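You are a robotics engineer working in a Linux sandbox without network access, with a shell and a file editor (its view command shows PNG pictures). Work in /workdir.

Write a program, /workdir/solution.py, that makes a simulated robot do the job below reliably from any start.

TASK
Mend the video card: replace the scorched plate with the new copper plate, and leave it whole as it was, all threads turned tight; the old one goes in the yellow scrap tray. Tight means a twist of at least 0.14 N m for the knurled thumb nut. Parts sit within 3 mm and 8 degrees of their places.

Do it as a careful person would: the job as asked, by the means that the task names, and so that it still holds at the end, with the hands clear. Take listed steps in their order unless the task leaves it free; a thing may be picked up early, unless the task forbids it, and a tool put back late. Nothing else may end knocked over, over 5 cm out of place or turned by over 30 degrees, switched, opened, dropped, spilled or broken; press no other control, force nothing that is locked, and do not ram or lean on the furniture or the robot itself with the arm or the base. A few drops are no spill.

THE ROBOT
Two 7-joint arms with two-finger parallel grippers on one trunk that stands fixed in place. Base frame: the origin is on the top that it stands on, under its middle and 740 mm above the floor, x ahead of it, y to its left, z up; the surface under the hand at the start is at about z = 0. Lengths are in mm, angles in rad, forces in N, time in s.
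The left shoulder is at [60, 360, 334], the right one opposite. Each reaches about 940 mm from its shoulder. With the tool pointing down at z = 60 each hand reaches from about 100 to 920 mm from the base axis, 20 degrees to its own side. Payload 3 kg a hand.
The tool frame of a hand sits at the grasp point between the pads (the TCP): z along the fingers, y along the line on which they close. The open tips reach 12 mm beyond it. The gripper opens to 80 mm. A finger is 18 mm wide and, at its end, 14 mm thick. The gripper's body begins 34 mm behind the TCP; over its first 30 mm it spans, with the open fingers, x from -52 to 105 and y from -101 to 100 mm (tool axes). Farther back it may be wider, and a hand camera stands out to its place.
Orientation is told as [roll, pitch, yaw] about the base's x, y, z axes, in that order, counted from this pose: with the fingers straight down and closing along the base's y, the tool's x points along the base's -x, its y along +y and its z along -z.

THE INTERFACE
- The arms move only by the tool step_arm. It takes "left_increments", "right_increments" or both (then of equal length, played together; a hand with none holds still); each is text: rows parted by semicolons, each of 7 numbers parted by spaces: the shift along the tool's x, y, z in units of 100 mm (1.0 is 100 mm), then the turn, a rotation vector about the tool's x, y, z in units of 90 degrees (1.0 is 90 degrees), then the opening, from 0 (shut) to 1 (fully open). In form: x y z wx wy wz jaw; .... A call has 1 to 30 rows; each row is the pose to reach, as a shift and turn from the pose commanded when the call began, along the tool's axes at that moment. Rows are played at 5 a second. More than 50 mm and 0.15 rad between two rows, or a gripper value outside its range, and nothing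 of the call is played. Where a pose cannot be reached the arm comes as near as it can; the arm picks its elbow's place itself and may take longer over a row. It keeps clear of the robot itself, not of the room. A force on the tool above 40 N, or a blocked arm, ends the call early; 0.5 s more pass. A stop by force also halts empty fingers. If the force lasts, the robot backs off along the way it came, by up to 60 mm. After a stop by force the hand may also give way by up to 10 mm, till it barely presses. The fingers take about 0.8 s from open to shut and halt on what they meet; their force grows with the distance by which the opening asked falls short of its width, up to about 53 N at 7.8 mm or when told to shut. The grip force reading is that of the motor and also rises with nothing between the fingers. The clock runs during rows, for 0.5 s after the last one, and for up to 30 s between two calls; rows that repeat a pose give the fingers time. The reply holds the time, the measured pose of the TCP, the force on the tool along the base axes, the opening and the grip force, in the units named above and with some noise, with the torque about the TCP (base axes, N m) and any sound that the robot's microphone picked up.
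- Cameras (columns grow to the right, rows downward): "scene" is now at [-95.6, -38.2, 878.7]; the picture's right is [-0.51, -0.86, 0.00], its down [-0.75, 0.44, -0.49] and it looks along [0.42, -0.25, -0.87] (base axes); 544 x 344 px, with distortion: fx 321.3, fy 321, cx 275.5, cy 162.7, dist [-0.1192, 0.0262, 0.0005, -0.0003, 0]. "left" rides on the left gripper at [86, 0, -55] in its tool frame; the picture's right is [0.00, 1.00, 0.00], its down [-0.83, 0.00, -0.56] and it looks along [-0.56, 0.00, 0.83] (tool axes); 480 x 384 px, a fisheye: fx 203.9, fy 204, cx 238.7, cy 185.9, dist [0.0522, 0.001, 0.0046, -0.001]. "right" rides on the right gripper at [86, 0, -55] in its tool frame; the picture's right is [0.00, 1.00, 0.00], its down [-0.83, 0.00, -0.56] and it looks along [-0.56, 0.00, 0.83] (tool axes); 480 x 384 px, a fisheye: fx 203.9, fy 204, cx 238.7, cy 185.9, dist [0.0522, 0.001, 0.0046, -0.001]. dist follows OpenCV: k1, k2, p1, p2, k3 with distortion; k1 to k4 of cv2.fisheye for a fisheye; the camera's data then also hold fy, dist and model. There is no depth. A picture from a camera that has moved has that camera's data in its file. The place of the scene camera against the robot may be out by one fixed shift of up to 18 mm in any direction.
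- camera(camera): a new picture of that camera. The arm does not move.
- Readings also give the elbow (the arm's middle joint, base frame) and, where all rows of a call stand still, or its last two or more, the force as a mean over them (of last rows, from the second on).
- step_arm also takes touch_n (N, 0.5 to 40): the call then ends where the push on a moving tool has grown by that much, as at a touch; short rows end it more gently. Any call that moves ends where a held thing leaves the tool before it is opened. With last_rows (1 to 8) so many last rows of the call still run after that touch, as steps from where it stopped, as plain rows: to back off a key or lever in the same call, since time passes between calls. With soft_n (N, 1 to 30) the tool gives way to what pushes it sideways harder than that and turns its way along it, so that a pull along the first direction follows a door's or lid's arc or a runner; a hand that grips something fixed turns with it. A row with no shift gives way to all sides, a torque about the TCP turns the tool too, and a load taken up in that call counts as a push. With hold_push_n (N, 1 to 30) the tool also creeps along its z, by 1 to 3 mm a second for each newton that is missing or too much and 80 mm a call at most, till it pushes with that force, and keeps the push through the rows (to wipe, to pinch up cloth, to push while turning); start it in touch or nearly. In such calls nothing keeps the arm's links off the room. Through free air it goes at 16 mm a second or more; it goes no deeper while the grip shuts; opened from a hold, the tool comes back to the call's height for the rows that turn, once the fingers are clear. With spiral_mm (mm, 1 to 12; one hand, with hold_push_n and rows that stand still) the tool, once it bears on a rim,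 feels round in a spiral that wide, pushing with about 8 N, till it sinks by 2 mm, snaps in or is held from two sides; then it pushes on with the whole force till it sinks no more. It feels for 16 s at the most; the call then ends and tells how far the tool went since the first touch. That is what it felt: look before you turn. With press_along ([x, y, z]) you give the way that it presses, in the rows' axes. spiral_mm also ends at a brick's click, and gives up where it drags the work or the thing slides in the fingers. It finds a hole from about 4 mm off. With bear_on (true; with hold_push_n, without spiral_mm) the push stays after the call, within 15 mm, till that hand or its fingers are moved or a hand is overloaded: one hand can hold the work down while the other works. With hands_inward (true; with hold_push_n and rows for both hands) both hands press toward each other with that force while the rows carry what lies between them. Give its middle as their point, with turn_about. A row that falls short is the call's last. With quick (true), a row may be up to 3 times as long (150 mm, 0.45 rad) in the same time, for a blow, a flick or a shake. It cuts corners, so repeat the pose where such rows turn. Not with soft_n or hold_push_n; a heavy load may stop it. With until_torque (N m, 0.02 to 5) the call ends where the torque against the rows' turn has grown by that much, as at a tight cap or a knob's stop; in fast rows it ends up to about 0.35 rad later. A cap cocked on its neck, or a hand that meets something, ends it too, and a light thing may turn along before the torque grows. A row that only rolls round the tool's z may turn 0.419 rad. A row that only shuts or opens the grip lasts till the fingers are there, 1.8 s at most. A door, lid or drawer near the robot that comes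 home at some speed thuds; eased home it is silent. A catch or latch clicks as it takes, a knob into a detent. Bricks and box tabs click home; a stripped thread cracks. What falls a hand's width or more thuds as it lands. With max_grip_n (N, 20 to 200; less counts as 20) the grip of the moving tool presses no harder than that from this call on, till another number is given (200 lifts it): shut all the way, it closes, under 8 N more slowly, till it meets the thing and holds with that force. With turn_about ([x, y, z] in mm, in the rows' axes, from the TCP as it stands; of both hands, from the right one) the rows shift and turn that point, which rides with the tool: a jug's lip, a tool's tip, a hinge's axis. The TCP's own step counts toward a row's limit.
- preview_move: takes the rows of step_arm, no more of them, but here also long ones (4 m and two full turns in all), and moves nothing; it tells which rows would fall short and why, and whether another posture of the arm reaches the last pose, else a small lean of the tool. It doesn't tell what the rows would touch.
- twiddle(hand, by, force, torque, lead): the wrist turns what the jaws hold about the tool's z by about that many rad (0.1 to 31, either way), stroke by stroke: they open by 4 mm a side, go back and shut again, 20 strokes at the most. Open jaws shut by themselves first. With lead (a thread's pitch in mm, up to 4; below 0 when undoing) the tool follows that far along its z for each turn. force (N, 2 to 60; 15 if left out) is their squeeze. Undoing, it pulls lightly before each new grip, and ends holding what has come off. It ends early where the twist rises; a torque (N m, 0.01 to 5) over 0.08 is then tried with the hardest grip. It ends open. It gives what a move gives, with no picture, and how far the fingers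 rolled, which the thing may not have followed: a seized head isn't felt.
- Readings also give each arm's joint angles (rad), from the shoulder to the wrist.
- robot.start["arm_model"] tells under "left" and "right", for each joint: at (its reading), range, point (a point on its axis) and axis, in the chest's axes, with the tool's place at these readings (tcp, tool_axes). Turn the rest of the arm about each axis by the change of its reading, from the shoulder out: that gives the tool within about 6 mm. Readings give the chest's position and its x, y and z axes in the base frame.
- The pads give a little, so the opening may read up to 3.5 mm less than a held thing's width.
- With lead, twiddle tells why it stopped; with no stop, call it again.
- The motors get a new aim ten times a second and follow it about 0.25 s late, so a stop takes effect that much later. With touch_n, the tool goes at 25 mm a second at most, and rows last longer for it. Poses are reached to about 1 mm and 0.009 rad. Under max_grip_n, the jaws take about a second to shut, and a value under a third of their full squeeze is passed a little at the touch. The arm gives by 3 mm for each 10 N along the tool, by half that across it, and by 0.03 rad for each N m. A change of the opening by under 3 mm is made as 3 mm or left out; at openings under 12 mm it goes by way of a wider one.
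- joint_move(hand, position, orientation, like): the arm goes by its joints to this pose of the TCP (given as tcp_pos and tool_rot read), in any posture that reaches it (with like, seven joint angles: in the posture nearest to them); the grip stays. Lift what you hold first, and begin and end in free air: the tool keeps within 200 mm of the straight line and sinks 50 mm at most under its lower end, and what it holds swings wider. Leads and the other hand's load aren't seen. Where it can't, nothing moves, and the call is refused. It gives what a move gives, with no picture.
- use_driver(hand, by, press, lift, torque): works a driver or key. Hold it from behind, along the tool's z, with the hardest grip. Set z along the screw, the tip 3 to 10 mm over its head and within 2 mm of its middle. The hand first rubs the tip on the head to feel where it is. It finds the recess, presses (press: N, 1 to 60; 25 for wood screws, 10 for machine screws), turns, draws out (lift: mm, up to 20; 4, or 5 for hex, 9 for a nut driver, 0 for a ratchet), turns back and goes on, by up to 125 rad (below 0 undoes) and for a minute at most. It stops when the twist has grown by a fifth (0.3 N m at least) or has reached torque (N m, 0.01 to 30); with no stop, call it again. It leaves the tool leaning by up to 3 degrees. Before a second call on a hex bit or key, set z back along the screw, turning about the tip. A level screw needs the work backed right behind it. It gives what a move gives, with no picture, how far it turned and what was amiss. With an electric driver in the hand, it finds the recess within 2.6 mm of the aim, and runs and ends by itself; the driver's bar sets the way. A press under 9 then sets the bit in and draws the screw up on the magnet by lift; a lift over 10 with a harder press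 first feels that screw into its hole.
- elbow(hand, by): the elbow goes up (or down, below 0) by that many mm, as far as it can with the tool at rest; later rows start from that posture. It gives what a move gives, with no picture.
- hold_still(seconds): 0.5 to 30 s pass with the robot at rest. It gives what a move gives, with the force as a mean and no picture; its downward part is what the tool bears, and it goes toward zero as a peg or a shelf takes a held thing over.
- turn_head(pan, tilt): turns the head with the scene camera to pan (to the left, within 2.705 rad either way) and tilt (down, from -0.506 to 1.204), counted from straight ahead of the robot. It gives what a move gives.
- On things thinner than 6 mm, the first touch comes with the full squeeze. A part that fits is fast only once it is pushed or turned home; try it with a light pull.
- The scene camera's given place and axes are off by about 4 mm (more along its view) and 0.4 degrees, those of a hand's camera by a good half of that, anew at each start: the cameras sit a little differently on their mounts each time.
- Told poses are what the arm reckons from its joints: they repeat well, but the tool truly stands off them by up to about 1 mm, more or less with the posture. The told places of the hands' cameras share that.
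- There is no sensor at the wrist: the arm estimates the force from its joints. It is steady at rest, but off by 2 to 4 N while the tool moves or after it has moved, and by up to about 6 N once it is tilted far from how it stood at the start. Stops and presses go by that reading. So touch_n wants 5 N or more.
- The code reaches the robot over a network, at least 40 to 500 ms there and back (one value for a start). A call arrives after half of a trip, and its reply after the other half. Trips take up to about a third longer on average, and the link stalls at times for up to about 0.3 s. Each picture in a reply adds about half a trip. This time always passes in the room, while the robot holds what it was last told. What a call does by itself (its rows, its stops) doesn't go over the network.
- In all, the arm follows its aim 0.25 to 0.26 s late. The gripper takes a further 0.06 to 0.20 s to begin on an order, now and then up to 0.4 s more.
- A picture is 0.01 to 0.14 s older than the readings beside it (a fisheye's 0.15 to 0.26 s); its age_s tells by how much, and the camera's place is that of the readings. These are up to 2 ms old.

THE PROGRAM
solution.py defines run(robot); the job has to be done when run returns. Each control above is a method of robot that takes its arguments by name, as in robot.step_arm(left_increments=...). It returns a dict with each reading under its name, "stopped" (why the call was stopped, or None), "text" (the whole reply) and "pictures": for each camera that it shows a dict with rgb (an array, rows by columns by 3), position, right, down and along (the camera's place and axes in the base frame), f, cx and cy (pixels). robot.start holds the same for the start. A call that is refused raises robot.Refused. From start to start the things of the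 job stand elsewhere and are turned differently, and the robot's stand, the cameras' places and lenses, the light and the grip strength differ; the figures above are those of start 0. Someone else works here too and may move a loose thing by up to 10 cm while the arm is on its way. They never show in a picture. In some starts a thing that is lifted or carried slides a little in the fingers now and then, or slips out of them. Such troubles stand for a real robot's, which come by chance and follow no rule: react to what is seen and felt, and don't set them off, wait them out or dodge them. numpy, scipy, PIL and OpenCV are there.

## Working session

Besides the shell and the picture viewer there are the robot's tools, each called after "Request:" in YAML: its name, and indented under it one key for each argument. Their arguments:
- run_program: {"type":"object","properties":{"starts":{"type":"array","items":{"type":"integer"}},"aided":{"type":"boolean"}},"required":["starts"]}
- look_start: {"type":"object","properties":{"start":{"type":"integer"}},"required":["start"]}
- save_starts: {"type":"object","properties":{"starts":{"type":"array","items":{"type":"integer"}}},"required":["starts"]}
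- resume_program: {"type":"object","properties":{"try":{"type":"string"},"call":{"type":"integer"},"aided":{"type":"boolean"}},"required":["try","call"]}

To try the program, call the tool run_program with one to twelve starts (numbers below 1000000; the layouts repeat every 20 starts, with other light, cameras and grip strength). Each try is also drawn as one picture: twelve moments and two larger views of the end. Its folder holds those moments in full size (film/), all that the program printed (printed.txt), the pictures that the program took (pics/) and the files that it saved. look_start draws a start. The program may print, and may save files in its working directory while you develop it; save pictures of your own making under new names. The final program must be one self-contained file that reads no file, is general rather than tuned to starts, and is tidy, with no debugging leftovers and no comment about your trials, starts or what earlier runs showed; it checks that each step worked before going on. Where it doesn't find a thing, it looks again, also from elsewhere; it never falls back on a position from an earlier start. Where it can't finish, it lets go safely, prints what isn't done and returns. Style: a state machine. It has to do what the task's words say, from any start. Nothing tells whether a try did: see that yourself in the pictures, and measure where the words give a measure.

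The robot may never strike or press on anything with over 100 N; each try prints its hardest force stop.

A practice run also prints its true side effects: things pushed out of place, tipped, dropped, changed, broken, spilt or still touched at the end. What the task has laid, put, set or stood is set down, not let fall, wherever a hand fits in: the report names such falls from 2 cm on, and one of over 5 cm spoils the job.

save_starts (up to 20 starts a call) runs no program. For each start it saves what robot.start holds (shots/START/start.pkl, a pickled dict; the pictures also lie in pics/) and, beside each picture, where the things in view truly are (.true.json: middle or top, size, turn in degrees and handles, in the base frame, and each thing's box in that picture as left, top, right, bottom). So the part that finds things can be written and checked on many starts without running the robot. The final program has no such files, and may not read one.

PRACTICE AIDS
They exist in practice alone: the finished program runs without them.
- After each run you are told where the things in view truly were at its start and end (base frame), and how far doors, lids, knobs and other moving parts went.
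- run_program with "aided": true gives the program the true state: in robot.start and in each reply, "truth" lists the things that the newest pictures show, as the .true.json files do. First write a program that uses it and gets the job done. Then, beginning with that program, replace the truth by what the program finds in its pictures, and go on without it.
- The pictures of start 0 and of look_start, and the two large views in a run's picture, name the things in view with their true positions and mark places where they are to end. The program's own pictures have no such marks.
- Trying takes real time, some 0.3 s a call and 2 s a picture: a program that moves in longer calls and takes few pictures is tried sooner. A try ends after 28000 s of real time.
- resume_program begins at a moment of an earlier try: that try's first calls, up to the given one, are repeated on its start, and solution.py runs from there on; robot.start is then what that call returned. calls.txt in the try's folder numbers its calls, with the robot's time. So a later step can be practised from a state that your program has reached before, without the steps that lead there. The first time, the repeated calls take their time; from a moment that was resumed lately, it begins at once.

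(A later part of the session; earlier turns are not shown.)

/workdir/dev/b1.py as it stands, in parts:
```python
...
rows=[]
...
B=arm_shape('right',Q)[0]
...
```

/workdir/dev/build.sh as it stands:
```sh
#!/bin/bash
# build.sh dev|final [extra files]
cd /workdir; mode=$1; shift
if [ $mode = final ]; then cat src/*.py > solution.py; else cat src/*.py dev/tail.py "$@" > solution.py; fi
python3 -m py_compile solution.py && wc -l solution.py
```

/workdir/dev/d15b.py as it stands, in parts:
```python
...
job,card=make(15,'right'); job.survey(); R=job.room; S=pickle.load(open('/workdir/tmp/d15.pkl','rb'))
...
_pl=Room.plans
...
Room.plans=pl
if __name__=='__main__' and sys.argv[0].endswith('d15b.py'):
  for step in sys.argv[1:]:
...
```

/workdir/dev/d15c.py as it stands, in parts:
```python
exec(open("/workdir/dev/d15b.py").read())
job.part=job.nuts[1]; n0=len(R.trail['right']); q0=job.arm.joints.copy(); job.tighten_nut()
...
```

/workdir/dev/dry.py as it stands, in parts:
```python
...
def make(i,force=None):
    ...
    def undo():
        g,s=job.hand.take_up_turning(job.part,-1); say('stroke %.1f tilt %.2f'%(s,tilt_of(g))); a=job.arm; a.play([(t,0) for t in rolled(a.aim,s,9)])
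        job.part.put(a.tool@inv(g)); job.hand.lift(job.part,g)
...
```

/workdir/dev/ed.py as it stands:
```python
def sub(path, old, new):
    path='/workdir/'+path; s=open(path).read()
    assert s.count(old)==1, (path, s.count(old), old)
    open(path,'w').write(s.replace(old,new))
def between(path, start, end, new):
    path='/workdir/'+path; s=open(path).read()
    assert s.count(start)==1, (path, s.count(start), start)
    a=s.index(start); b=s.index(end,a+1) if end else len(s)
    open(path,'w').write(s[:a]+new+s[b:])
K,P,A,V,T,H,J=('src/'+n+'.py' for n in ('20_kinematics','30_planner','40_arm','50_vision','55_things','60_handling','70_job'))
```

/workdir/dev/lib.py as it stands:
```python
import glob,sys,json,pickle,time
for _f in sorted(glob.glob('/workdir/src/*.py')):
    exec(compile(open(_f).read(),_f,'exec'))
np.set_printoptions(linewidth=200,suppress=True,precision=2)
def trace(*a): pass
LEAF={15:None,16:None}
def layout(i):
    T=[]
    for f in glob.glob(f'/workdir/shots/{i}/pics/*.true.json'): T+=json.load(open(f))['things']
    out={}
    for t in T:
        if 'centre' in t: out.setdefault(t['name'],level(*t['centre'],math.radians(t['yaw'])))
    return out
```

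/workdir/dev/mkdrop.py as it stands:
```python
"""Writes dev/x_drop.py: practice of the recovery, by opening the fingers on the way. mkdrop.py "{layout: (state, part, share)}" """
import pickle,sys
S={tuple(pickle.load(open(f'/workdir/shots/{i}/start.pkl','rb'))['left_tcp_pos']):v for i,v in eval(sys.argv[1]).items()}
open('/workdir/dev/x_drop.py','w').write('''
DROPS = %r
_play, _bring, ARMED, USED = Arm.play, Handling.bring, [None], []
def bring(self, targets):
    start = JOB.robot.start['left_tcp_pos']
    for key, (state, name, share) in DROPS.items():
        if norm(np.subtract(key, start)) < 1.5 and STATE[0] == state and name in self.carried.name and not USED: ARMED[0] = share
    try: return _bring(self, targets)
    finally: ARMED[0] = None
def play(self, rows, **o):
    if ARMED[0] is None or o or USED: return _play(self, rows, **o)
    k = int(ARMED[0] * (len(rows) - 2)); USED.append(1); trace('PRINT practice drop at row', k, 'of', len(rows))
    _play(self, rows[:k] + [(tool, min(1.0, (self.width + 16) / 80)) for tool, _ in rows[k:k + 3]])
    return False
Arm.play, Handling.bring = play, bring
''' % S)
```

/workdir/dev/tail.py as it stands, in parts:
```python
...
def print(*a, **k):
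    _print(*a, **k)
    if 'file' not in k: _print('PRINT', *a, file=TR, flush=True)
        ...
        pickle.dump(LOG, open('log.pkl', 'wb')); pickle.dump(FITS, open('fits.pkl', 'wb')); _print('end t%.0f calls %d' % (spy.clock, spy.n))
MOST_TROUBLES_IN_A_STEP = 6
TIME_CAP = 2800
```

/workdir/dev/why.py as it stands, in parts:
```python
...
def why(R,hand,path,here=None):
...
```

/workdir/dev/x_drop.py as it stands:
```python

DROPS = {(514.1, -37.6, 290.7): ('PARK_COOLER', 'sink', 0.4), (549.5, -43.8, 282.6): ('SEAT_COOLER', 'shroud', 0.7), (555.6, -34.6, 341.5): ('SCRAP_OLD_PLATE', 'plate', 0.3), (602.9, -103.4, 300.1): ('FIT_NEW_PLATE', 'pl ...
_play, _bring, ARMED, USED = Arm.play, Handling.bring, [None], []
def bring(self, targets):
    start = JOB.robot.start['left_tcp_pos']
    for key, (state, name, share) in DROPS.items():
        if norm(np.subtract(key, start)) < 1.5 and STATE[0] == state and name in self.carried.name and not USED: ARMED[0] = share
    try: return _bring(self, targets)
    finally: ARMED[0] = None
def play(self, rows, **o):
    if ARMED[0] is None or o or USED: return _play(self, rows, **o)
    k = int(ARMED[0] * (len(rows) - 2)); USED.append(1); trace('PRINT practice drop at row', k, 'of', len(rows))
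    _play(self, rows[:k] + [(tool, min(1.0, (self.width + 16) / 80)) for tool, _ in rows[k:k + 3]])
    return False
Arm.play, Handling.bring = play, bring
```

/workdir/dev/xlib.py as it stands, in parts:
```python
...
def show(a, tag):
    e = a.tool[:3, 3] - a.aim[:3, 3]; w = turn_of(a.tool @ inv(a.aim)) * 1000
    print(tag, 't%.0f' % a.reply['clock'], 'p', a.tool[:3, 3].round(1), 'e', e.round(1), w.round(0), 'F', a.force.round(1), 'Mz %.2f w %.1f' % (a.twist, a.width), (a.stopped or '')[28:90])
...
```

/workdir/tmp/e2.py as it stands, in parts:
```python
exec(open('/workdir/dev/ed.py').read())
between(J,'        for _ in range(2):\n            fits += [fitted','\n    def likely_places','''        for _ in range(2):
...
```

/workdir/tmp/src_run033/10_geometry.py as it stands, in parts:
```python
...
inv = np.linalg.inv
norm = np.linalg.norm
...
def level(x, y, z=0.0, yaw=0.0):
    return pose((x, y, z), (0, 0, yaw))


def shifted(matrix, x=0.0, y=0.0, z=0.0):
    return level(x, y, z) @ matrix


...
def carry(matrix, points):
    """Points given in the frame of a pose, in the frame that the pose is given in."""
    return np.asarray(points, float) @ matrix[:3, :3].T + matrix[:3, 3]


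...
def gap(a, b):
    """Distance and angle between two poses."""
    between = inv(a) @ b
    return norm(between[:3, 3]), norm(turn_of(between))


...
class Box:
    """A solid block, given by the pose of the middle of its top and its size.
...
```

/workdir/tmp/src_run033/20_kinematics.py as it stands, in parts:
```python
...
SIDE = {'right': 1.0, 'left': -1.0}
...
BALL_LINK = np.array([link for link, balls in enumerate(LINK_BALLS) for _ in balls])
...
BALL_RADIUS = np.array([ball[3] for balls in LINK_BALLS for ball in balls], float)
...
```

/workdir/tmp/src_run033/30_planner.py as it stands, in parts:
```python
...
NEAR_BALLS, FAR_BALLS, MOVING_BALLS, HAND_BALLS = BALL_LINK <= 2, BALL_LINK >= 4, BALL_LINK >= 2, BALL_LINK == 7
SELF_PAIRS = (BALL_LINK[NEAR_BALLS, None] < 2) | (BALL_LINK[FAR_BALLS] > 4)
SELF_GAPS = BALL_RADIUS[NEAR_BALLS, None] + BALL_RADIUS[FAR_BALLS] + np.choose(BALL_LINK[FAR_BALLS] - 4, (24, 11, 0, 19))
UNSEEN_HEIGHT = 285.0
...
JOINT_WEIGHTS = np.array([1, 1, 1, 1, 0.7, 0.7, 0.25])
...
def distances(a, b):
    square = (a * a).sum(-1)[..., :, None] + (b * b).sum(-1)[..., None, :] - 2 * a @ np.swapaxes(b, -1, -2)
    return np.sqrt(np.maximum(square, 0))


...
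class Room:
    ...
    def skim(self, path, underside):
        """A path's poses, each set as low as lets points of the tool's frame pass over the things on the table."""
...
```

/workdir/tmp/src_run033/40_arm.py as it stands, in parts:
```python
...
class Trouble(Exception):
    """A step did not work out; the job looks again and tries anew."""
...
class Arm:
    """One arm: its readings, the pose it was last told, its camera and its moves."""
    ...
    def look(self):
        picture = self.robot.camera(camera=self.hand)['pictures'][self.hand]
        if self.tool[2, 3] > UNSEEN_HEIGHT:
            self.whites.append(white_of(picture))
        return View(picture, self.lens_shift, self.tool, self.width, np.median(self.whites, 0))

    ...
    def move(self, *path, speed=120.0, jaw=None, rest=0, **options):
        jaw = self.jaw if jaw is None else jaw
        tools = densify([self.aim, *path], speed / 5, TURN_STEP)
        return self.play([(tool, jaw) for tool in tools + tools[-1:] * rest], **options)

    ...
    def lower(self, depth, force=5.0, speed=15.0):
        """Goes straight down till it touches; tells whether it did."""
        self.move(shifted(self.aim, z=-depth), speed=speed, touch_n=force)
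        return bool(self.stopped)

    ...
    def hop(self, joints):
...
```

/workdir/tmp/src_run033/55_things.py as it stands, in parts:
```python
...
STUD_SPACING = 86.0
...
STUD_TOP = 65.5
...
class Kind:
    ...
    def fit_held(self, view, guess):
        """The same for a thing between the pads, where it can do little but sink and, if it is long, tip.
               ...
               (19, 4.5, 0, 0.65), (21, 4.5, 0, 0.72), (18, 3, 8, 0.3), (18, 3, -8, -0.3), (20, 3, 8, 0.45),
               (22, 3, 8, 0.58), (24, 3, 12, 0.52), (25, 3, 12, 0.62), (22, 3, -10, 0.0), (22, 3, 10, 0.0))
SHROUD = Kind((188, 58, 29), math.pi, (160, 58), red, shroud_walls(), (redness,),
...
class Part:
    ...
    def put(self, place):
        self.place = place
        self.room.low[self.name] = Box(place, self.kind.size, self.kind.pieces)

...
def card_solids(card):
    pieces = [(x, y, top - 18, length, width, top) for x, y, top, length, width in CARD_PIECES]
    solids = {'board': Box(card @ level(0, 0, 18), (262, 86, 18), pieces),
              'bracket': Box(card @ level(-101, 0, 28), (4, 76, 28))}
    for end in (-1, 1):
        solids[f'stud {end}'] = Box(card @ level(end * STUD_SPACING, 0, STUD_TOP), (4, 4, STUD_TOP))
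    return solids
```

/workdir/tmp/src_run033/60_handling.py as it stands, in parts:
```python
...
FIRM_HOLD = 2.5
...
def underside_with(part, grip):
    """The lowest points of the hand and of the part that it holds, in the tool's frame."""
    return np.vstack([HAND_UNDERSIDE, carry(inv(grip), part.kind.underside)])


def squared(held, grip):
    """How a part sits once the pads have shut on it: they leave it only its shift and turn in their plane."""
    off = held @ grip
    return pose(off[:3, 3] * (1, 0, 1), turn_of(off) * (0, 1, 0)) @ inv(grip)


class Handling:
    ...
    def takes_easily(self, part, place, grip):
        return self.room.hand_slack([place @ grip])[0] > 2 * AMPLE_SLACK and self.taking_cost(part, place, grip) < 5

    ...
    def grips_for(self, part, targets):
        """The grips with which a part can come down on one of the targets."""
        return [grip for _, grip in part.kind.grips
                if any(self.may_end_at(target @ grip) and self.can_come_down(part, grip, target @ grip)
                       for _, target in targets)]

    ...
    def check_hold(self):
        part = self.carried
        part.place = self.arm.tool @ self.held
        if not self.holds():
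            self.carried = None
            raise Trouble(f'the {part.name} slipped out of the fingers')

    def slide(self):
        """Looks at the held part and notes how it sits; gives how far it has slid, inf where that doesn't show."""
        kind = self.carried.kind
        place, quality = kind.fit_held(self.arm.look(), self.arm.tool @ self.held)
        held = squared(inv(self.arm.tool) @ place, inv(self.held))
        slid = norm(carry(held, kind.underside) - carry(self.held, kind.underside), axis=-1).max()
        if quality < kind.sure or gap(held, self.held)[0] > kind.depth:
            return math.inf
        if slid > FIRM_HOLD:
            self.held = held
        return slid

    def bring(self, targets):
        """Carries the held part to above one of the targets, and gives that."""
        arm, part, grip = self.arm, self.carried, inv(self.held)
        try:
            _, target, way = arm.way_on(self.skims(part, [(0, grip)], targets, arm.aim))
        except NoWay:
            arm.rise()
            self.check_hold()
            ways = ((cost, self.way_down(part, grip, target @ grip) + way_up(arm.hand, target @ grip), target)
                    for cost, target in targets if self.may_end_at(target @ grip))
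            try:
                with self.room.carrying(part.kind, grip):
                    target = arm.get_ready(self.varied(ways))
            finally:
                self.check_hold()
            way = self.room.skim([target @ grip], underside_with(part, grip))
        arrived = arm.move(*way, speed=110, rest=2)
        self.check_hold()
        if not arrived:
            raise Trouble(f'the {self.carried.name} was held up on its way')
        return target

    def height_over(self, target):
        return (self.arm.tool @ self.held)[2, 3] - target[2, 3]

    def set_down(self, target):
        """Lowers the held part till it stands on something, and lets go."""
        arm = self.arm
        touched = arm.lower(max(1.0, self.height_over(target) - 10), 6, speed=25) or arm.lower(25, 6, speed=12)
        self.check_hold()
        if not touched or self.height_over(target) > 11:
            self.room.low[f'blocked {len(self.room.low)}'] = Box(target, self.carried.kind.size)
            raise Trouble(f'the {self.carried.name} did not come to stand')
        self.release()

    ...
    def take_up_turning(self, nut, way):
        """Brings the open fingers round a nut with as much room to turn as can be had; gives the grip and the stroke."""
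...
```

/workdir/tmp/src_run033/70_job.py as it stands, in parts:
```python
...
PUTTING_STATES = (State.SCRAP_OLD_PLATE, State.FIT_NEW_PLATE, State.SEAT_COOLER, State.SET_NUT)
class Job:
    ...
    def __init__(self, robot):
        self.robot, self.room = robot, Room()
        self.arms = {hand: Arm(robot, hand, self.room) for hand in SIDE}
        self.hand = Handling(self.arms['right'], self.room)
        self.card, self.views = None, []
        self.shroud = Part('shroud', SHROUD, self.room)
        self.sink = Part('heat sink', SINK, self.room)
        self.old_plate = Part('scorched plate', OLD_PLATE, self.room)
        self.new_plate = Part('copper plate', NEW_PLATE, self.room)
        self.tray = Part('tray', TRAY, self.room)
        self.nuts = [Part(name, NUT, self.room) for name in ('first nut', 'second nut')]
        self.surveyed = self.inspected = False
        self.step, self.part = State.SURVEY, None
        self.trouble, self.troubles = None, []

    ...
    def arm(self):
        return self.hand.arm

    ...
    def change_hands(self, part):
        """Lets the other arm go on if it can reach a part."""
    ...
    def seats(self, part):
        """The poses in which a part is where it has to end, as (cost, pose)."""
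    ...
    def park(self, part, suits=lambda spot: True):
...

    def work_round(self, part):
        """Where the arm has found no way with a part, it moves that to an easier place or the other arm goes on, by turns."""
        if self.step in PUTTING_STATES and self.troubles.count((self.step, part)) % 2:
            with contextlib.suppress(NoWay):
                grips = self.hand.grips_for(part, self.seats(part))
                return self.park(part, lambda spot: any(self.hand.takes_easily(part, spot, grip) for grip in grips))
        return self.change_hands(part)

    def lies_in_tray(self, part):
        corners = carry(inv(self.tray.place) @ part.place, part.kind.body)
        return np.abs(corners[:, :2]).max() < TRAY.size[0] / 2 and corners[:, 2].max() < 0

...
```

```bash
cd /workdir && export OMP_NUM_THREADS=1; cat > /tmp/e1.py <<'E'
exec(open('/workdir/dev/ed.py').read())
# slides
between(H,"    def slide(self):","    def bring(self, targets):",'''    def hanging(self):
        """How the held part would sit had it slid down to the fingers' tips."""
        return inv(self.arm.tool) @ shifted(self.arm.tool @ self.held, z=-self.carried.kind.depth)

    def allow_for(self, held):
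        """Notes that the held part sits otherwise, and lifts it straight up till it is clear again."""
        self.held = held
        self.arm.move(*self.room.skim([self.arm.aim], underside_with(self.carried, inv(held))), speed=25, rest=2)
        self.check_hold()

    def slide(self):
        """Looks at the held part and notes how it sits; gives how far it has slid, inf where that doesn't show."""
        kind = self.carried.kind
        place, quality = kind.fit_held(self.arm.look(), self.arm.tool @ self.held)
        held = squared(inv(self.arm.tool) @ place, inv(self.held))
        slid = norm(carry(held, kind.underside) - carry(self.held, kind.underside), axis=-1).max()
        if quality < kind.sure or gap(held, self.held)[0] > kind.depth:
            held, slid = self.hanging(), math.inf
        if slid > FIRM_HOLD:
            self.allow_for(held)
        return slid

''')
sub(H,"""        if not arrived:
            raise Trouble(f'the {self.carried.name} was held up on its way')
""","""        if not arrived:
            self.allow_for(self.hanging())
            raise Trouble(f'the {part.name} was held up on its way')
""")
sub(H,"""        touched = arm.lower(max(1.0, self.height_over(target) - 10), 6, speed=25) or arm.lower(25, 6, speed=12)
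""","""        touched = (arm.lower(max(1.0, self.height_over(target) - 10), 6, speed=25)
                   or arm.lower(max(25.0, arm.aim[2, 3] - 5), 6, speed=12))
""")
# plates and studs
sub(T,"(22, 3, 8, 0.58), (24, 3, 12, 0.52), (25, 3, 12, 0.62), (22, 3, -10, 0.0), (22, 3, 10, 0.0))","(22, 3, 8, 0.58), (24, 3, 12, 0.52), (25, 3, 12, 0.62))")
sub(T,"Box(card @ level(end * STUD_SPACING, 0, STUD_TOP), (4, 4, STUD_TOP))","Box(card @ level(end * STUD_SPACING, 0, STUD_TOP), (8, 8, STUD_TOP))")
# work round
between(J,"    def work_round(self, part):","    def lies_in_tray",'''    def work_round(self, part):
        """Where the arm has found no way with a part, it moves that to an easier place; next the other arm goes on."""
        if self.step in PUTTING_STATES and part is not self.moved:
            self.moved = part
            with contextlib.suppress(NoWay):
                grips = self.hand.grips_for(part, self.seats(part))
                return self.park(part, lambda spot: any(self.hand.takes_easily(part, spot, grip) for grip in grips))
        self.moved = None
        return self.change_hands(part)

''')
sub(J,"self.trouble, self.troubles = None, []","self.trouble, self.troubles, self.moved = None, [], None")
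E
python3 /tmp/e1.py; cat dev/t12.py | head -20; cat dev/d15.py
```

```text
exec(open('/workdir/dev/vlib.py').read())
def room_for(i):
    L=layout(i); card=at_height(L['fan shroud'],0); room=Room()
    room.joints={'left':REST.copy(),'right':REST.copy()}; room.work=card[:2,3]; room.low.update(card_solids(card))
    tr=L.get('video card leaflet')
    edge=at_height(tr@level(0,-96.5),0) if tr is not None else card@{15:level(-5,180),16:level(-115,235,0,-0.04)}[i]
    room.tall=leaflet_solids(edge)
    return room,card,L
if __name__=='__main__':
  for i in (13,17,18,11,0,15,16,19):
    room,card,L=room_for(i); rng=np.random.default_rng(1)
    P=[]
    for z,us in ((375,(0,)),(117,(-86,0,86,288))):
        for u in us:
            q=np.concatenate([postures_at('right',card@level(u,121 if u>200 else 20*(z>300),z,yaw)@FINGERS_DOWN) for yaw in np.arange(0,6.28,0.5)])
            q=q[room.slack('right',q,True)>5]
            if len(q): P+=list(q[rng.integers(len(q),size=2)])
    out=[]
    for k in range(14):
        a,b=rng.choice(len(P),2,replace=False); t0=time.time()
import sys
sys.argv=['x']+sys.argv[1:]
exec(open('/workdir/dev/dry.py').read())
import pickle
job,card=dry(15,until=State.TIGHTEN_NUT)
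R=job.room
pickle.dump(dict(joints=R.joints,passed=R.trail,places={p.name:p.place for p in [job.shroud,job.sink,job.old_plate,job.new_plate,*job.nuts]},aim=job.arm.aim),open('/workdir/tmp/d15.pkl','wb'))
print(R.joints)
```

```bash
cd /workdir && export OMP_NUM_THREADS=1; head -8 dev/vlib.py; cat dev/top.py; cat > dev/b2.py <<'E'
exec(open("/workdir/dev/d15b.py").read().split("if __name__=='__main__' and sys.argv[0].endswith('d15b.py')")[0])
job.arm.hop(np.array([0.76,0.17,-0.14,2.63,-2.55,-0.46,0.92])); R.trail={h:np.zeros((0,7)) for h in SIDE}
nut=job.nuts[1]; nut.put(nut.home); job.part=nut
class Stop(Exception): pass
def gr(self,options,wanted=6):
    t=time.time(); P=_pl(R,self.hand,options,wanted); print(len(P),'%.0fs'%(time.time()-t)); seen=[]
    for k,(q,path,d) in enumerate(P):
        if all(np.abs((q-s)*JOINT_WEIGHTS).max()>0.4 for s in seen):
            seen.append(q); print(k,q,'stroke %.1f'%d[1],why(R,self.hand,path,q))
    raise Stop
Arm.get_ready=gr
for extra in (0,4,8):
    SELF_GAPS[:,np.where(FAR_BALLS)[0]==24]+=4*(extra>0)
    print('extra',extra)
    try: job.hand.take_up_turning(nut,-1)
    except Stop: pass
E
python3 dev/b2.py
```

```text
exec(open('/workdir/dev/lib.py').read())
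def mount():
    s=pickle.load(open('/workdir/shots/0/start.pkl','rb'))
    t=pose(s['right_tcp_pos'],Rotation.from_euler('xyz',s['right_tool_rot']).as_rotvec())@FINGERS_DOWN
    return inv(t)@View(s['pictures']['right']).told
MOUNT=mount()
def load(run,width=80):
    out=[]
exec(open("/workdir/dev/dry.py").read())
def P(p): p=np.asarray(p); return np.stack([330-p[...,1]*0.4, 270-p[...,0]*0.4],-1).round().astype(np.int32)
def poly(im,m,l,w,col,fill=False):
    pts=P(carry(m,[(-l/2,-w/2,0),(l/2,-w/2,0),(l/2,w/2,0),(-l/2,w/2,0)]))
    cv2.fillPoly(im,[pts],col) if fill else cv2.polylines(im,[pts],True,col,1,cv2.LINE_AA)
def top(i):
    room,card,L=room_for(i); im=np.full((420,660,3),255,np.uint8)
    poly(im,card@level(25,60),670,270,(255,220,180),True)
    for y in (-360,360):
        poly(im,level(10,y),210,190,(90,90,90)); cv2.circle(im,tuple(P((60,y)).tolist()),int(94*.4),(0,0,0),1)
    cv2.circle(im,tuple(P((0,0)).tolist()),20,(0,0,0),-1); poly(im,level(-16,0),178,54,(0,0,0))
    poly(im,card,216,84,(0,120,0),True); poly(im,card,160,58,(0,0,220),True)
    poly(im,card@level(288,121),104,104,(0,200,230),True); poly(im,at_height(L['copper plate'],0),40,40,(0,100,200),True)
    poly(im,L['copper plate']@level(39,0),150,70,(200,100,255))
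    f=inv(room.tall[0].to_box)
    for z in (-150,150): cv2.line(im,*[tuple(P(carry(f,(x,-10,z))).tolist()) for x in (-210,210)],(160,0,160),2 if z<0 else 1)
    cv2.putText(im,str(i),(10,25),0,0.8,(0,0,0),2); return im
if __name__=='__main__' and sys.argv[0].endswith('top.py'):
    sheet([top(i) for i in eval(sys.argv[1])],3)
passed 51 [ 0.57 -0.1   1.4   2.8  -2.86 -0.38 -0.65] [array([  75., -105.,   24.,    0.,    0.,   30.]), array([-86.,  -0.,  81.,   0.,   0.,  90.])]
extra 0
89 3s
0 [ 0.46 -0.14  1.48  2.79 -2.78 -0.39  0.55] stroke -1.6 OK mast/L5 1 at 0/26 [ -42. -174.  115.] [ 0.46 -0.14  1.48  2.79 -2.78 -0.39  0.55] (of 1)
3 [ 0.56  0.29  1.75  2.84  2.43 -0.45  1.79] stroke -0.8 OK q7 7 at 9/17 [ -36. -185.   68.] [ 1.23  0.2   1.14  2.91  2.24 -0.23  2.08] (of 1)
34 [-2.58 -0.31 -1.39  2.85  2.4  -0.46  1.83] stroke -0.8 OK q7 7 at 9/17 [ -36. -185.   68.] [-1.91 -0.2  -2.    2.91  2.24 -0.23  2.08] (of 1)
extra 4
77 3s
0 [ 0.46 -0.12  1.49  2.79 -2.81 -0.39  0.59] stroke -1.6 OK mast/L5 1 at 0/26 [ -42. -174.  115.] [ 0.46 -0.12  1.49  2.79 -2.81 -0.39  0.59] (of 1)
2 [ 0.56  0.29  1.75  2.84  2.43 -0.45  1.79] stroke -0.8 OK q7 7 at 9/17 [ -36. -185.   68.] [ 1.23  0.2   1.14  2.91  2.24 -0.23  2.08] (of 1)
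23 [-2.58 -0.31 -1.39  2.85  2.4  -0.46  1.83] stroke -0.8 OK q7 7 at 9/17 [ -36. -185.   68.] [-1.91 -0.2  -2.    2.91  2.24 -0.23  2.08] (of 1)
extra 8
62 3s
0 [ 0.56  0.29  1.75  2.84  2.43 -0.45  1.79] stroke -0.8 OK q7 7 at 9/17 [ -36. -185.   68.] [ 1.23  0.2   1.14  2.91  2.24 -0.23  2.08] (of 1)
12 [-2.58 -0.31 -1.39  2.85  2.4  -0.46  1.83] stroke -0.8 OK q7 7 at 9/17 [ -36. -185.   68.] [-1.91 -0.2  -2.    2.91  2.24 -0.23  2.08] (of 1)
```

```bash
cd /workdir && diff -r tmp/src_run033 src | head -120; python3 dev/tr.py 033_start35 | cut -c1-260 | tail -32
```

```text
diff -r tmp/src_run033/55_things.py src/55_things.py
179c179
<                (22, 3, 8, 0.58), (24, 3, 12, 0.52), (25, 3, 12, 0.62), (22, 3, -10, 0.0), (22, 3, 10, 0.0))
---
>                (22, 3, 8, 0.58), (24, 3, 12, 0.52), (25, 3, 12, 0.62))
293c293
<         solids[f'stud {end}'] = Box(card @ level(end * STUD_SPACING, 0, STUD_TOP), (4, 4, STUD_TOP))
---
>         solids[f'stud {end}'] = Box(card @ level(end * STUD_SPACING, 0, STUD_TOP), (8, 8, STUD_TOP))
diff -r tmp/src_run033/60_handling.py src/60_handling.py
225a226,235
>     def hanging(self):
>         """How the held part would sit had it slid down to the fingers' tips."""
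>         return inv(self.arm.tool) @ shifted(self.arm.tool @ self.held, z=-self.carried.kind.depth)
> 
>     def allow_for(self, held):
>         """Notes that the held part sits otherwise, and lifts it straight up till it is clear again."""
>         self.held = held
>         self.arm.move(*self.room.skim([self.arm.aim], underside_with(self.carried, inv(held))), speed=25, rest=2)
>         self.check_hold()
> 
233c243
<             return math.inf
---
>             held, slid = self.hanging(), math.inf
235c245
<             self.held = held
---
>             self.allow_for(held)
257c267,268
<             raise Trouble(f'the {self.carried.name} was held up on its way')
---
>             self.allow_for(self.hanging())
>             raise Trouble(f'the {part.name} was held up on its way')
266c277,278
<         touched = arm.lower(max(1.0, self.height_over(target) - 10), 6, speed=25) or arm.lower(25, 6, speed=12)
---
>         touched = (arm.lower(max(1.0, self.height_over(target) - 10), 6, speed=25)
>                    or arm.lower(max(25.0, arm.aim[2, 3] - 5), 6, speed=12))
diff -r tmp/src_run033/70_job.py src/70_job.py
45c45
<         self.trouble, self.troubles = None, []
---
>         self.trouble, self.troubles, self.moved = None, [], None
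468,469c468,470
<         """Where the arm has found no way with a part, it moves that to an easier place or the other arm goes on, by turns."""
<         if self.step in PUTTING_STATES and self.troubles.count((self.step, part)) % 2:
---
>         """Where the arm has found no way with a part, it moves that to an easier place; next the other arm goes on."""
>         if self.step in PUTTING_STATES and part is not self.moved:
>             self.moved = part
472a474
>         self.moved = None

1 SURVEY None r t0
55 UNDO_NUT first r t58 N[86.5 -61.3 76.0]q1.00 p8(85,-64,89 y90 t0) N[88.3 -63.7 102.2]q0.84 slide1.76
181 PARK_NUT first r t357 p9(267,-197,12 y75 t0) N[268.2 -195.9 24.0]q1.00
192 UNDO_NUT second r t382 N[-34.4 -183.5 76.0]q1.00 !the fingers met something at the second nut.
208 RECOVER second r t409
456 UNDO_NUT second r t436 N[-34.5 -183.2 76.0]q1.00 !the fingers met something at the second nut.
469 RECOVER second r t478
710 UNDO_NUT second r t495 N[-34.6 -183.2 76.0]q1.00 !the hand was held up at the nut.
728 RECOVER second r t546
976 UNDO_NUT second r t574 N[-34.6 -183.3 76.0]q0.97 !the fingers met something at the second nut.
988 RECOVER second r t613
1237 UNDO_NUT second r t642 short N[-34.5 -182.9 76.0]q0.69 !the hand was held up at the nut.
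1272 RECOVER second r t749
1521 UNDO_NUT second r t779 short N[-34.8 -183.8 76.4]q1.00 p35(-36,-184,88 y67 t0)(267,-197,12 y75 t0) N[-34.6 -183.5 100.5]q0.80 slide0.26
1663 PARK_NUT second r t1063 p36(-112,-133,12 y53 t0)(267,-197,12 y75 t0) N[-110.5 -131.7 24.0]q1.00
1672 PARK_COOLER shroud r t1076 S[25.8 -122.5 52.0]q0.90 S[26.2 -122.9 104.8]q0.95 slide0.41 S[-207.5 -227.8 29.0]q0.99
1726 PARK_COOLER heat sink r t1163 S[25.9 -122.4 48.0]q0.82 S[26.1 -123.0 104.9]q0.91 slide0.57 S[398.3 -69.7 28.0]q0.93
1752 SCRAP_OLD_PLATE scorched plate r t1205 noplan O[26.0 -123.0 20.0]q0.95 O[26.5 -122.7 44.8]q1.00 slide0.47 noplan T[144.0 166.6 24.0]q0.94 O[146.1 165.5 10.0]q1.00
1797 FIT_NEW_PLATE copper plate r t1256 N[220.5 -78.3 19.0]q0.95 N[221.0 -78.3 44.5]q0.94 slide0.23 N[28.6 -122.5 53.0]q0.90 slide1.26 FORCE@1828 insert False 3.01 !the copper plate does not go into its place.
1831 RECOVER copper plate r t1299 N[336.6 -217.9 6.0]q1.00
1840 FIT_NEW_PLATE copper plate r t1316 N[336.3 -217.9 6.0]q1.00 N[336.1 -217.9 44.1]q0.66 slide0.40 noplan N[26.9 -122.4 44.6]q0.98 slide0.77 insert True -0.60 N[25.6 -123.2 20.0]q0.97
1885 SEAT_COOLER heat sink r t1387 noplan S[398.5 -70.2 28.0]q0.81 S[398.4 -70.5 66.8]q0.94 slide0.77 noplan S[25.9 -123.0 105.0]q0.87 slide1.12 insert True 0.44 S[26.5 -123.0 48.0]q0.87
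1931 SEAT_COOLER shroud r t1445 noplan S[-207.4 -228.4 29.0]q0.93 S[-206.9 -227.8 67.8]q0.96 slide0.84 noplan S[26.7 -122.6 105.7]q1.00 slide0.74 insert True 0.03 S[26.9 -123.0 52.0]q0.95
2007 SET_NUT second r t1560 short short short short N[-110.6 -132.2 24.0]q1.00 p64(-112,-133,50 y51 t0)(267,-197,12 y75 t0) N[-110.2 -133.3 62.0]q0.85 slide0.17 short short short short p65(-35,-183,88 y81 t0)(267,-197,12 y75 t0) N[-33.3 -182.6 100.3]q0.80 slid
2146 TIGHTEN_NUT second r t1774 N[-34.6 -183.4 81.0]q1.00 !The second nut is tight with 0.25 N m.
2308 SET_NUT first r t2032 p68(267,-197,12 y75 t0) N[267.7 -195.7 24.0]q1.00 p69(268,-196,50 y67 t0) N[269.0 -194.7 62.1]q0.95 slide0.46 p70(87,-62,89 y67 t0) N[87.7 -60.9 101.0]q0.95 slide0.29 insert True 1.40 p71(86,-63,68 y67 t0) N[87.0 -62.1 81.0]q1.00
2363 TIGHTEN_NUT first r t2105 N[87.3 -61.9 81.0]q1.00 !The first nut is tight with 0.18 N m.
2505 INSPECT None r t2411 !The card is mended.
```

```bash
cd /workdir && export OMP_NUM_THREADS=1; sed -n '1,/^md\[:,~MOVING/p' dev/b1.py > dev/b3.py; cat >> dev/b3.py <<'E'
D=(distances(B[:,NEAR_BALLS],B[:,FAR_BALLS])-SELF_GAPS); D[:,~SELF_PAIRS]=999
far=np.where(FAR_BALLS)[0]
import collections
for b in range(20,27):
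    d=D[:,:,far==b].min((1,2)); print(b,'min %.1f'%d.min(),'n<8',(d<8).sum(),'n<12',(d<12).sum(),collections.Counter(int(rows[i][0].split('start')[1])%20 for i in np.where(d<8)[0]).most_common())
E
python3 dev/b3.py
```

```text
29321
20 min 41.4 n<8 0 n<12 0 []
21 min 19.9 n<8 0 n<12 0 []
22 min 9.6 n<8 0 n<12 7 []
23 min -8.4 n<8 111 n<12 147 [(15, 69), (18, 17), (16, 13), (1, 6), (3, 2), (4, 2), (11, 1), (7, 1)]
24 min -12.6 n<8 135 n<12 215 [(15, 76), (16, 22), (18, 21), (1, 8), (3, 2), (7, 2), (4, 2), (11, 1), (2, 1)]
25 min 14.3 n<8 0 n<12 0 []
26 min 0.6 n<8 67 n<12 103 [(15, 61), (16, 5), (18, 1)]
```

```bash
cd /workdir && export OMP_NUM_THREADS=1; python3 - <<'E'
exec(open('/workdir/dev/ed.py').read())
sub(P,"SELF_GAPS = BALL_RADIUS[NEAR_BALLS, None] + BALL_RADIUS[FAR_BALLS] + np.choose(BALL_LINK[FAR_BALLS] - 4, (24, 11, 0, 19))",
"SELF_MARGINS = np.choose(BALL_LINK[FAR_BALLS] - 4, (32, 11, 0, 19))\nSELF_GAPS = BALL_RADIUS[NEAR_BALLS, None] + BALL_RADIUS[FAR_BALLS] + SELF_MARGINS")
E
(python3 dev/dry.py 15,16,18,19,0,1,2,3,10 > tmp/dry_a.txt 2>&1 &) ; (python3 dev/dry.py 4,5,6,7,8,9,11,12,13,14,17 > tmp/dry_b.txt 2>&1 &); sleep 570; cat tmp/dry_a.txt tmp/dry_b.txt
```

```text
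15 right DONE F-/26/1/15s F-/4/9/3s F-/0/8/13s F+/22/6/107s F+/0/1/3s F-/25/2/15s F-/9/3/10s !n/12/11/8s !F-/9/6/13s !F-/11/6/6s !F-/19/2/21s F-/11/4/10s F+/23/12/12s F-/31/6/11s F-/4/17/2s F-/6/9/1s
16 right UNDO_NUT1 second nut TROUBLE the arm found no way 3s
16 left DONE F+/14/16/2s n/3/12/4s n/0/14/11s <left> n/11/18/6s n/0/13/0s n/1/7/3s n/2/10/2s n/3/9/7s n/6/6/4s n/2/10/1s n/2/7/2s n/2/14/2s n/1/17/1s n/3/19/2s n/1/20/1s n/5/33/0s
18 right DONE F+/20/17/2s F+/4/9/3s F+/0/9/8s F+/4/3/10s F+/0/5/6s F+/7/4/8s F-/15/7/6s n/9/6/5s n/3/17/2s F-/10/4/3s !F-/14/8/5s F-/2/9/8s F+/11/18/7s F+/4/8/7s F+/1/7/1s F+/8/7/1s
19 right FIT_NEW_PLATE copper plate TROUBLE the fingers met something at the copper plate SHORT ['move', 'hover', '<genexpr>', 'straddle'] 3/5 [ 113. -136.   26.] [-1.82 -0.28  2.85  2.83 -2.09 -0.09 -1.56] SHORT ['move', 'hover', '<genexpr>', 'straddle'] 0/2 [ 113. -136.   26.] [-1.82 -0.28  2.85  2.83 -2.09 -0.09 -1.56] 3s
19 right DONE n/12/26/2s F+/5/9/12s F+/0/9/3s n/6/19/3s n/0/21/0s n/4/13/2s n/2/12/1s F-/5/14/6s <right> F-/10/9/5s n/5/12/2s n/2/13/2s n/5/16/3s n/1/74/1s n/4/9/7s F+/3/9/8s n/8/9/0s
0 right DONE F-/20/8/2s F+/12/9/4s F+/0/9/9s F+/3/9/12s F+/0/9/1s F+/4/9/7s F-/11/6/3s F-/2/7/5s n/7/26/3s n/2/9/3s n/4/9/4s F-/11/9/11s F+/11/15/7s F+/3/6/7s F+/2/5/1s F+/7/6/1s
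4 left DONE F+/15/11/2s F+/1/9/11s F+/0/9/11s F+/3/9/13s F+/0/9/1s F+/4/9/7s F+/2/9/5s !n/14/9/11s n/3/9/3s F-/5/13/3s n/6/9/2s F+/5/10/9s F+/1/12/8s F+/2/9/10s F+/1/12/7s F+/9/10/1s
5 left DONE n/12/15/2s n/2/17/3s n/0/34/4s F+/5/9/11s F+/0/9/0s n/5/13/4s n/2/22/2s n/1/19/4s n/3/5/4s n/2/15/1s n/2/9/2s F-/5/16/4s F+/12/11/8s n/6/13/2s n/1/21/3s n/7/16/0s
6 left DONE F+/15/11/1s F+/1/9/11s F+/0/9/7s F+/3/9/14s F+/0/8/1s F+/5/-8/4s F+/3/9/4s F-/12/9/5s n/9/7/2s n/3/9/4s n/3/8/2s F+/4/13/9s F+/1/12/8s F+/2/9/10s F+/1/15/7s F+/8/9/1s
7 left DONE n/12/15/2s n/2/17/3s n/0/34/4s F+/5/9/12s F+/0/9/0s n/3/15/3s n/3/17/2s n/4/19/4s n/2/19/3s n/3/18/1s n/3/21/1s F+/3/20/4s F+/2/19/8s n/6/18/2s n/1/35/3s n/7/19/0s
8 left DONE n/12/15/2s n/2/17/3s n/0/34/5s F+/5/9/12s F+/0/4/2s F+/3/6/5s n/4/17/2s n/4/19/4s n/2/19/3s n/1/22/2s F+/5/9/3s F+/3/20/8s F+/2/19/8s n/6/20/2s n/1/18/3s n/8/18/0s
9 left DONE F+/15/11/2s F+/1/9/11s F+/0/8/8s F+/3/9/14s F+/0/9/1s F+/4/6/5s F+/3/9/5s F-/10/9/4s n/13/1/11s n/7/8/5s n/2/7/3s n/4/9/7s F+/3/9/9s n/3/9/9s F+/3/9/7s F+/8/10/1s
```

```bash
cd /workdir; sleep 420; tail -n +7 tmp/dry_a.txt; tail -n +7 tmp/dry_b.txt; pgrep -f dry.py
```

```text
0 right DONE F-/20/8/2s F+/12/9/4s F+/0/9/9s F+/3/9/12s F+/0/9/1s F+/4/9/7s F-/11/6/3s F-/2/7/5s n/7/26/3s n/2/9/3s n/4/9/4s F-/11/9/11s F+/11/15/7s F+/3/6/7s F+/2/5/1s F+/7/6/1s
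1 right DONE F-/18/8/11s F+/12/9/4s F+/0/9/10s F+/2/9/11s F+/0/9/1s F+/4/9/8s F-/11/6/1s F-/2/3/4s n/6/18/4s n/2/9/3s n/5/9/4s F-/11/9/10s F+/11/15/7s F+/3/6/6s F+/2/5/1s F+/7/6/1s
2 right DONE F-/18/8/3s F+/12/9/4s F+/0/6/11s F+/3/9/12s F+/0/9/1s F+/4/9/8s F-/11/6/3s F-/2/3/4s n/6/17/4s n/3/9/3s n/5/9/4s F-/11/9/10s F+/11/15/7s F-/12/9/7s F+/12/5/3s F+/6/6/1s
3 right DONE F-/18/8/3s F+/12/9/4s F+/0/9/9s F+/3/9/12s F+/0/4/1s F+/3/1/7s F-/12/6/3s F-/2/8/5s n/6/13/4s n/4/9/3s n/5/8/4s F+/5/9/7s F+/4/15/8s F+/3/6/6s F+/2/5/1s F+/7/6/1s
10 right DONE F-/20/8/2s F+/12/9/4s F+/0/9/9s F+/3/9/11s F+/0/9/1s F+/3/1/7s F-/12/6/3s F-/3/8/5s n/7/17/5s n/11/8/4s n/5/8/4s F-/9/0/10s F+/11/15/7s F+/3/6/6s F+/2/5/1s F+/7/6/1s
11 right DONE F+/16/15/2s F+/4/8/10s F+/0/8/10s F+/4/9/3s F+/0/9/1s F+/8/-8/9s F+/3/8/3s n/6/18/4s n/3/20/3s !F-/11/5/29s !F+/11/9/4s F-/12/8/15s F+/12/6/2s F+/3/8/9s F+/5/21/6s F+/5/9/1s
12 left DONE n/12/15/2s n/2/17/3s n/0/34/5s F+/5/9/11s F+/0/9/1s F+/4/6/5s n/4/17/2s n/4/19/4s n/2/19/3s n/1/22/1s n/4/9/3s F+/5/16/7s F+/1/19/7s n/6/17/2s n/1/21/3s n/7/16/0s
13 right DONE F+/18/15/2s F+/4/8/9s F+/0/8/12s F+/3/2/3s F+/0/1/3s F+/10/7/5s F-/12/3/3s n/16/13/21s n/3/9/3s F-/19/0/8s F-/6/2/2s F+/12/5/9s F+/3/11/2s F+/3/11/7s F+/1/21/6s F+/5/9/1s
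14 right DONE F+/18/15/2s F+/4/8/9s F+/0/8/9s F+/4/9/2s F+/0/9/1s F+/4/1/9s F+/4/8/3s n/6/18/3s n/2/17/3s !F+/9/5/11s F+/5/1/1s F+/3/5/9s F+/1/6/1s F+/3/7/8s F+/5/21/6s F+/5/9/1s
17 right DONE F-/17/16/3s F-/3/8/9s F-/0/9/12s F+/13/9/3s F+/0/9/1s F+/6/2/8s F+/4/0/4s n/6/18/4s n/3/19/3s F+/6/0/2s F+/4/9/2s F+/9/9/7s F+/5/6/2s F+/5/7/7s F+/1/21/6s F+/5/9/1s
```

```bash
cd /workdir && python3 dev/mkdrop.py "{0:('PARK_COOLER','sink',0.4),1:('SEAT_COOLER','shroud',0.7),2:('SCRAP_OLD_PLATE','plate',0.15),5:('SET_NUT','second',0.85),7:('SEAT_COOLER','sink',0.8),9:('PARK_NUT','first',0.15),12:('FIT_NEW_PLATE','plate',0.85),13:('PARK_COOLER','shroud',0.2),19:('SET_NUT','first',0.5)}" && sed -i 's/^MOST_TROUBLES_IN_A_STEP = 6/MOST_TROUBLES_IN_A_STEP = 8/; s/^TIME_CAP = 2800/TIME_CAP = 3000/' dev/tail.py && dev/build.sh dev dev/x_drop.py && rm -rf tmp/src_run034 && cp -r src tmp/src_run034
```

```text
2275 solution.py
```

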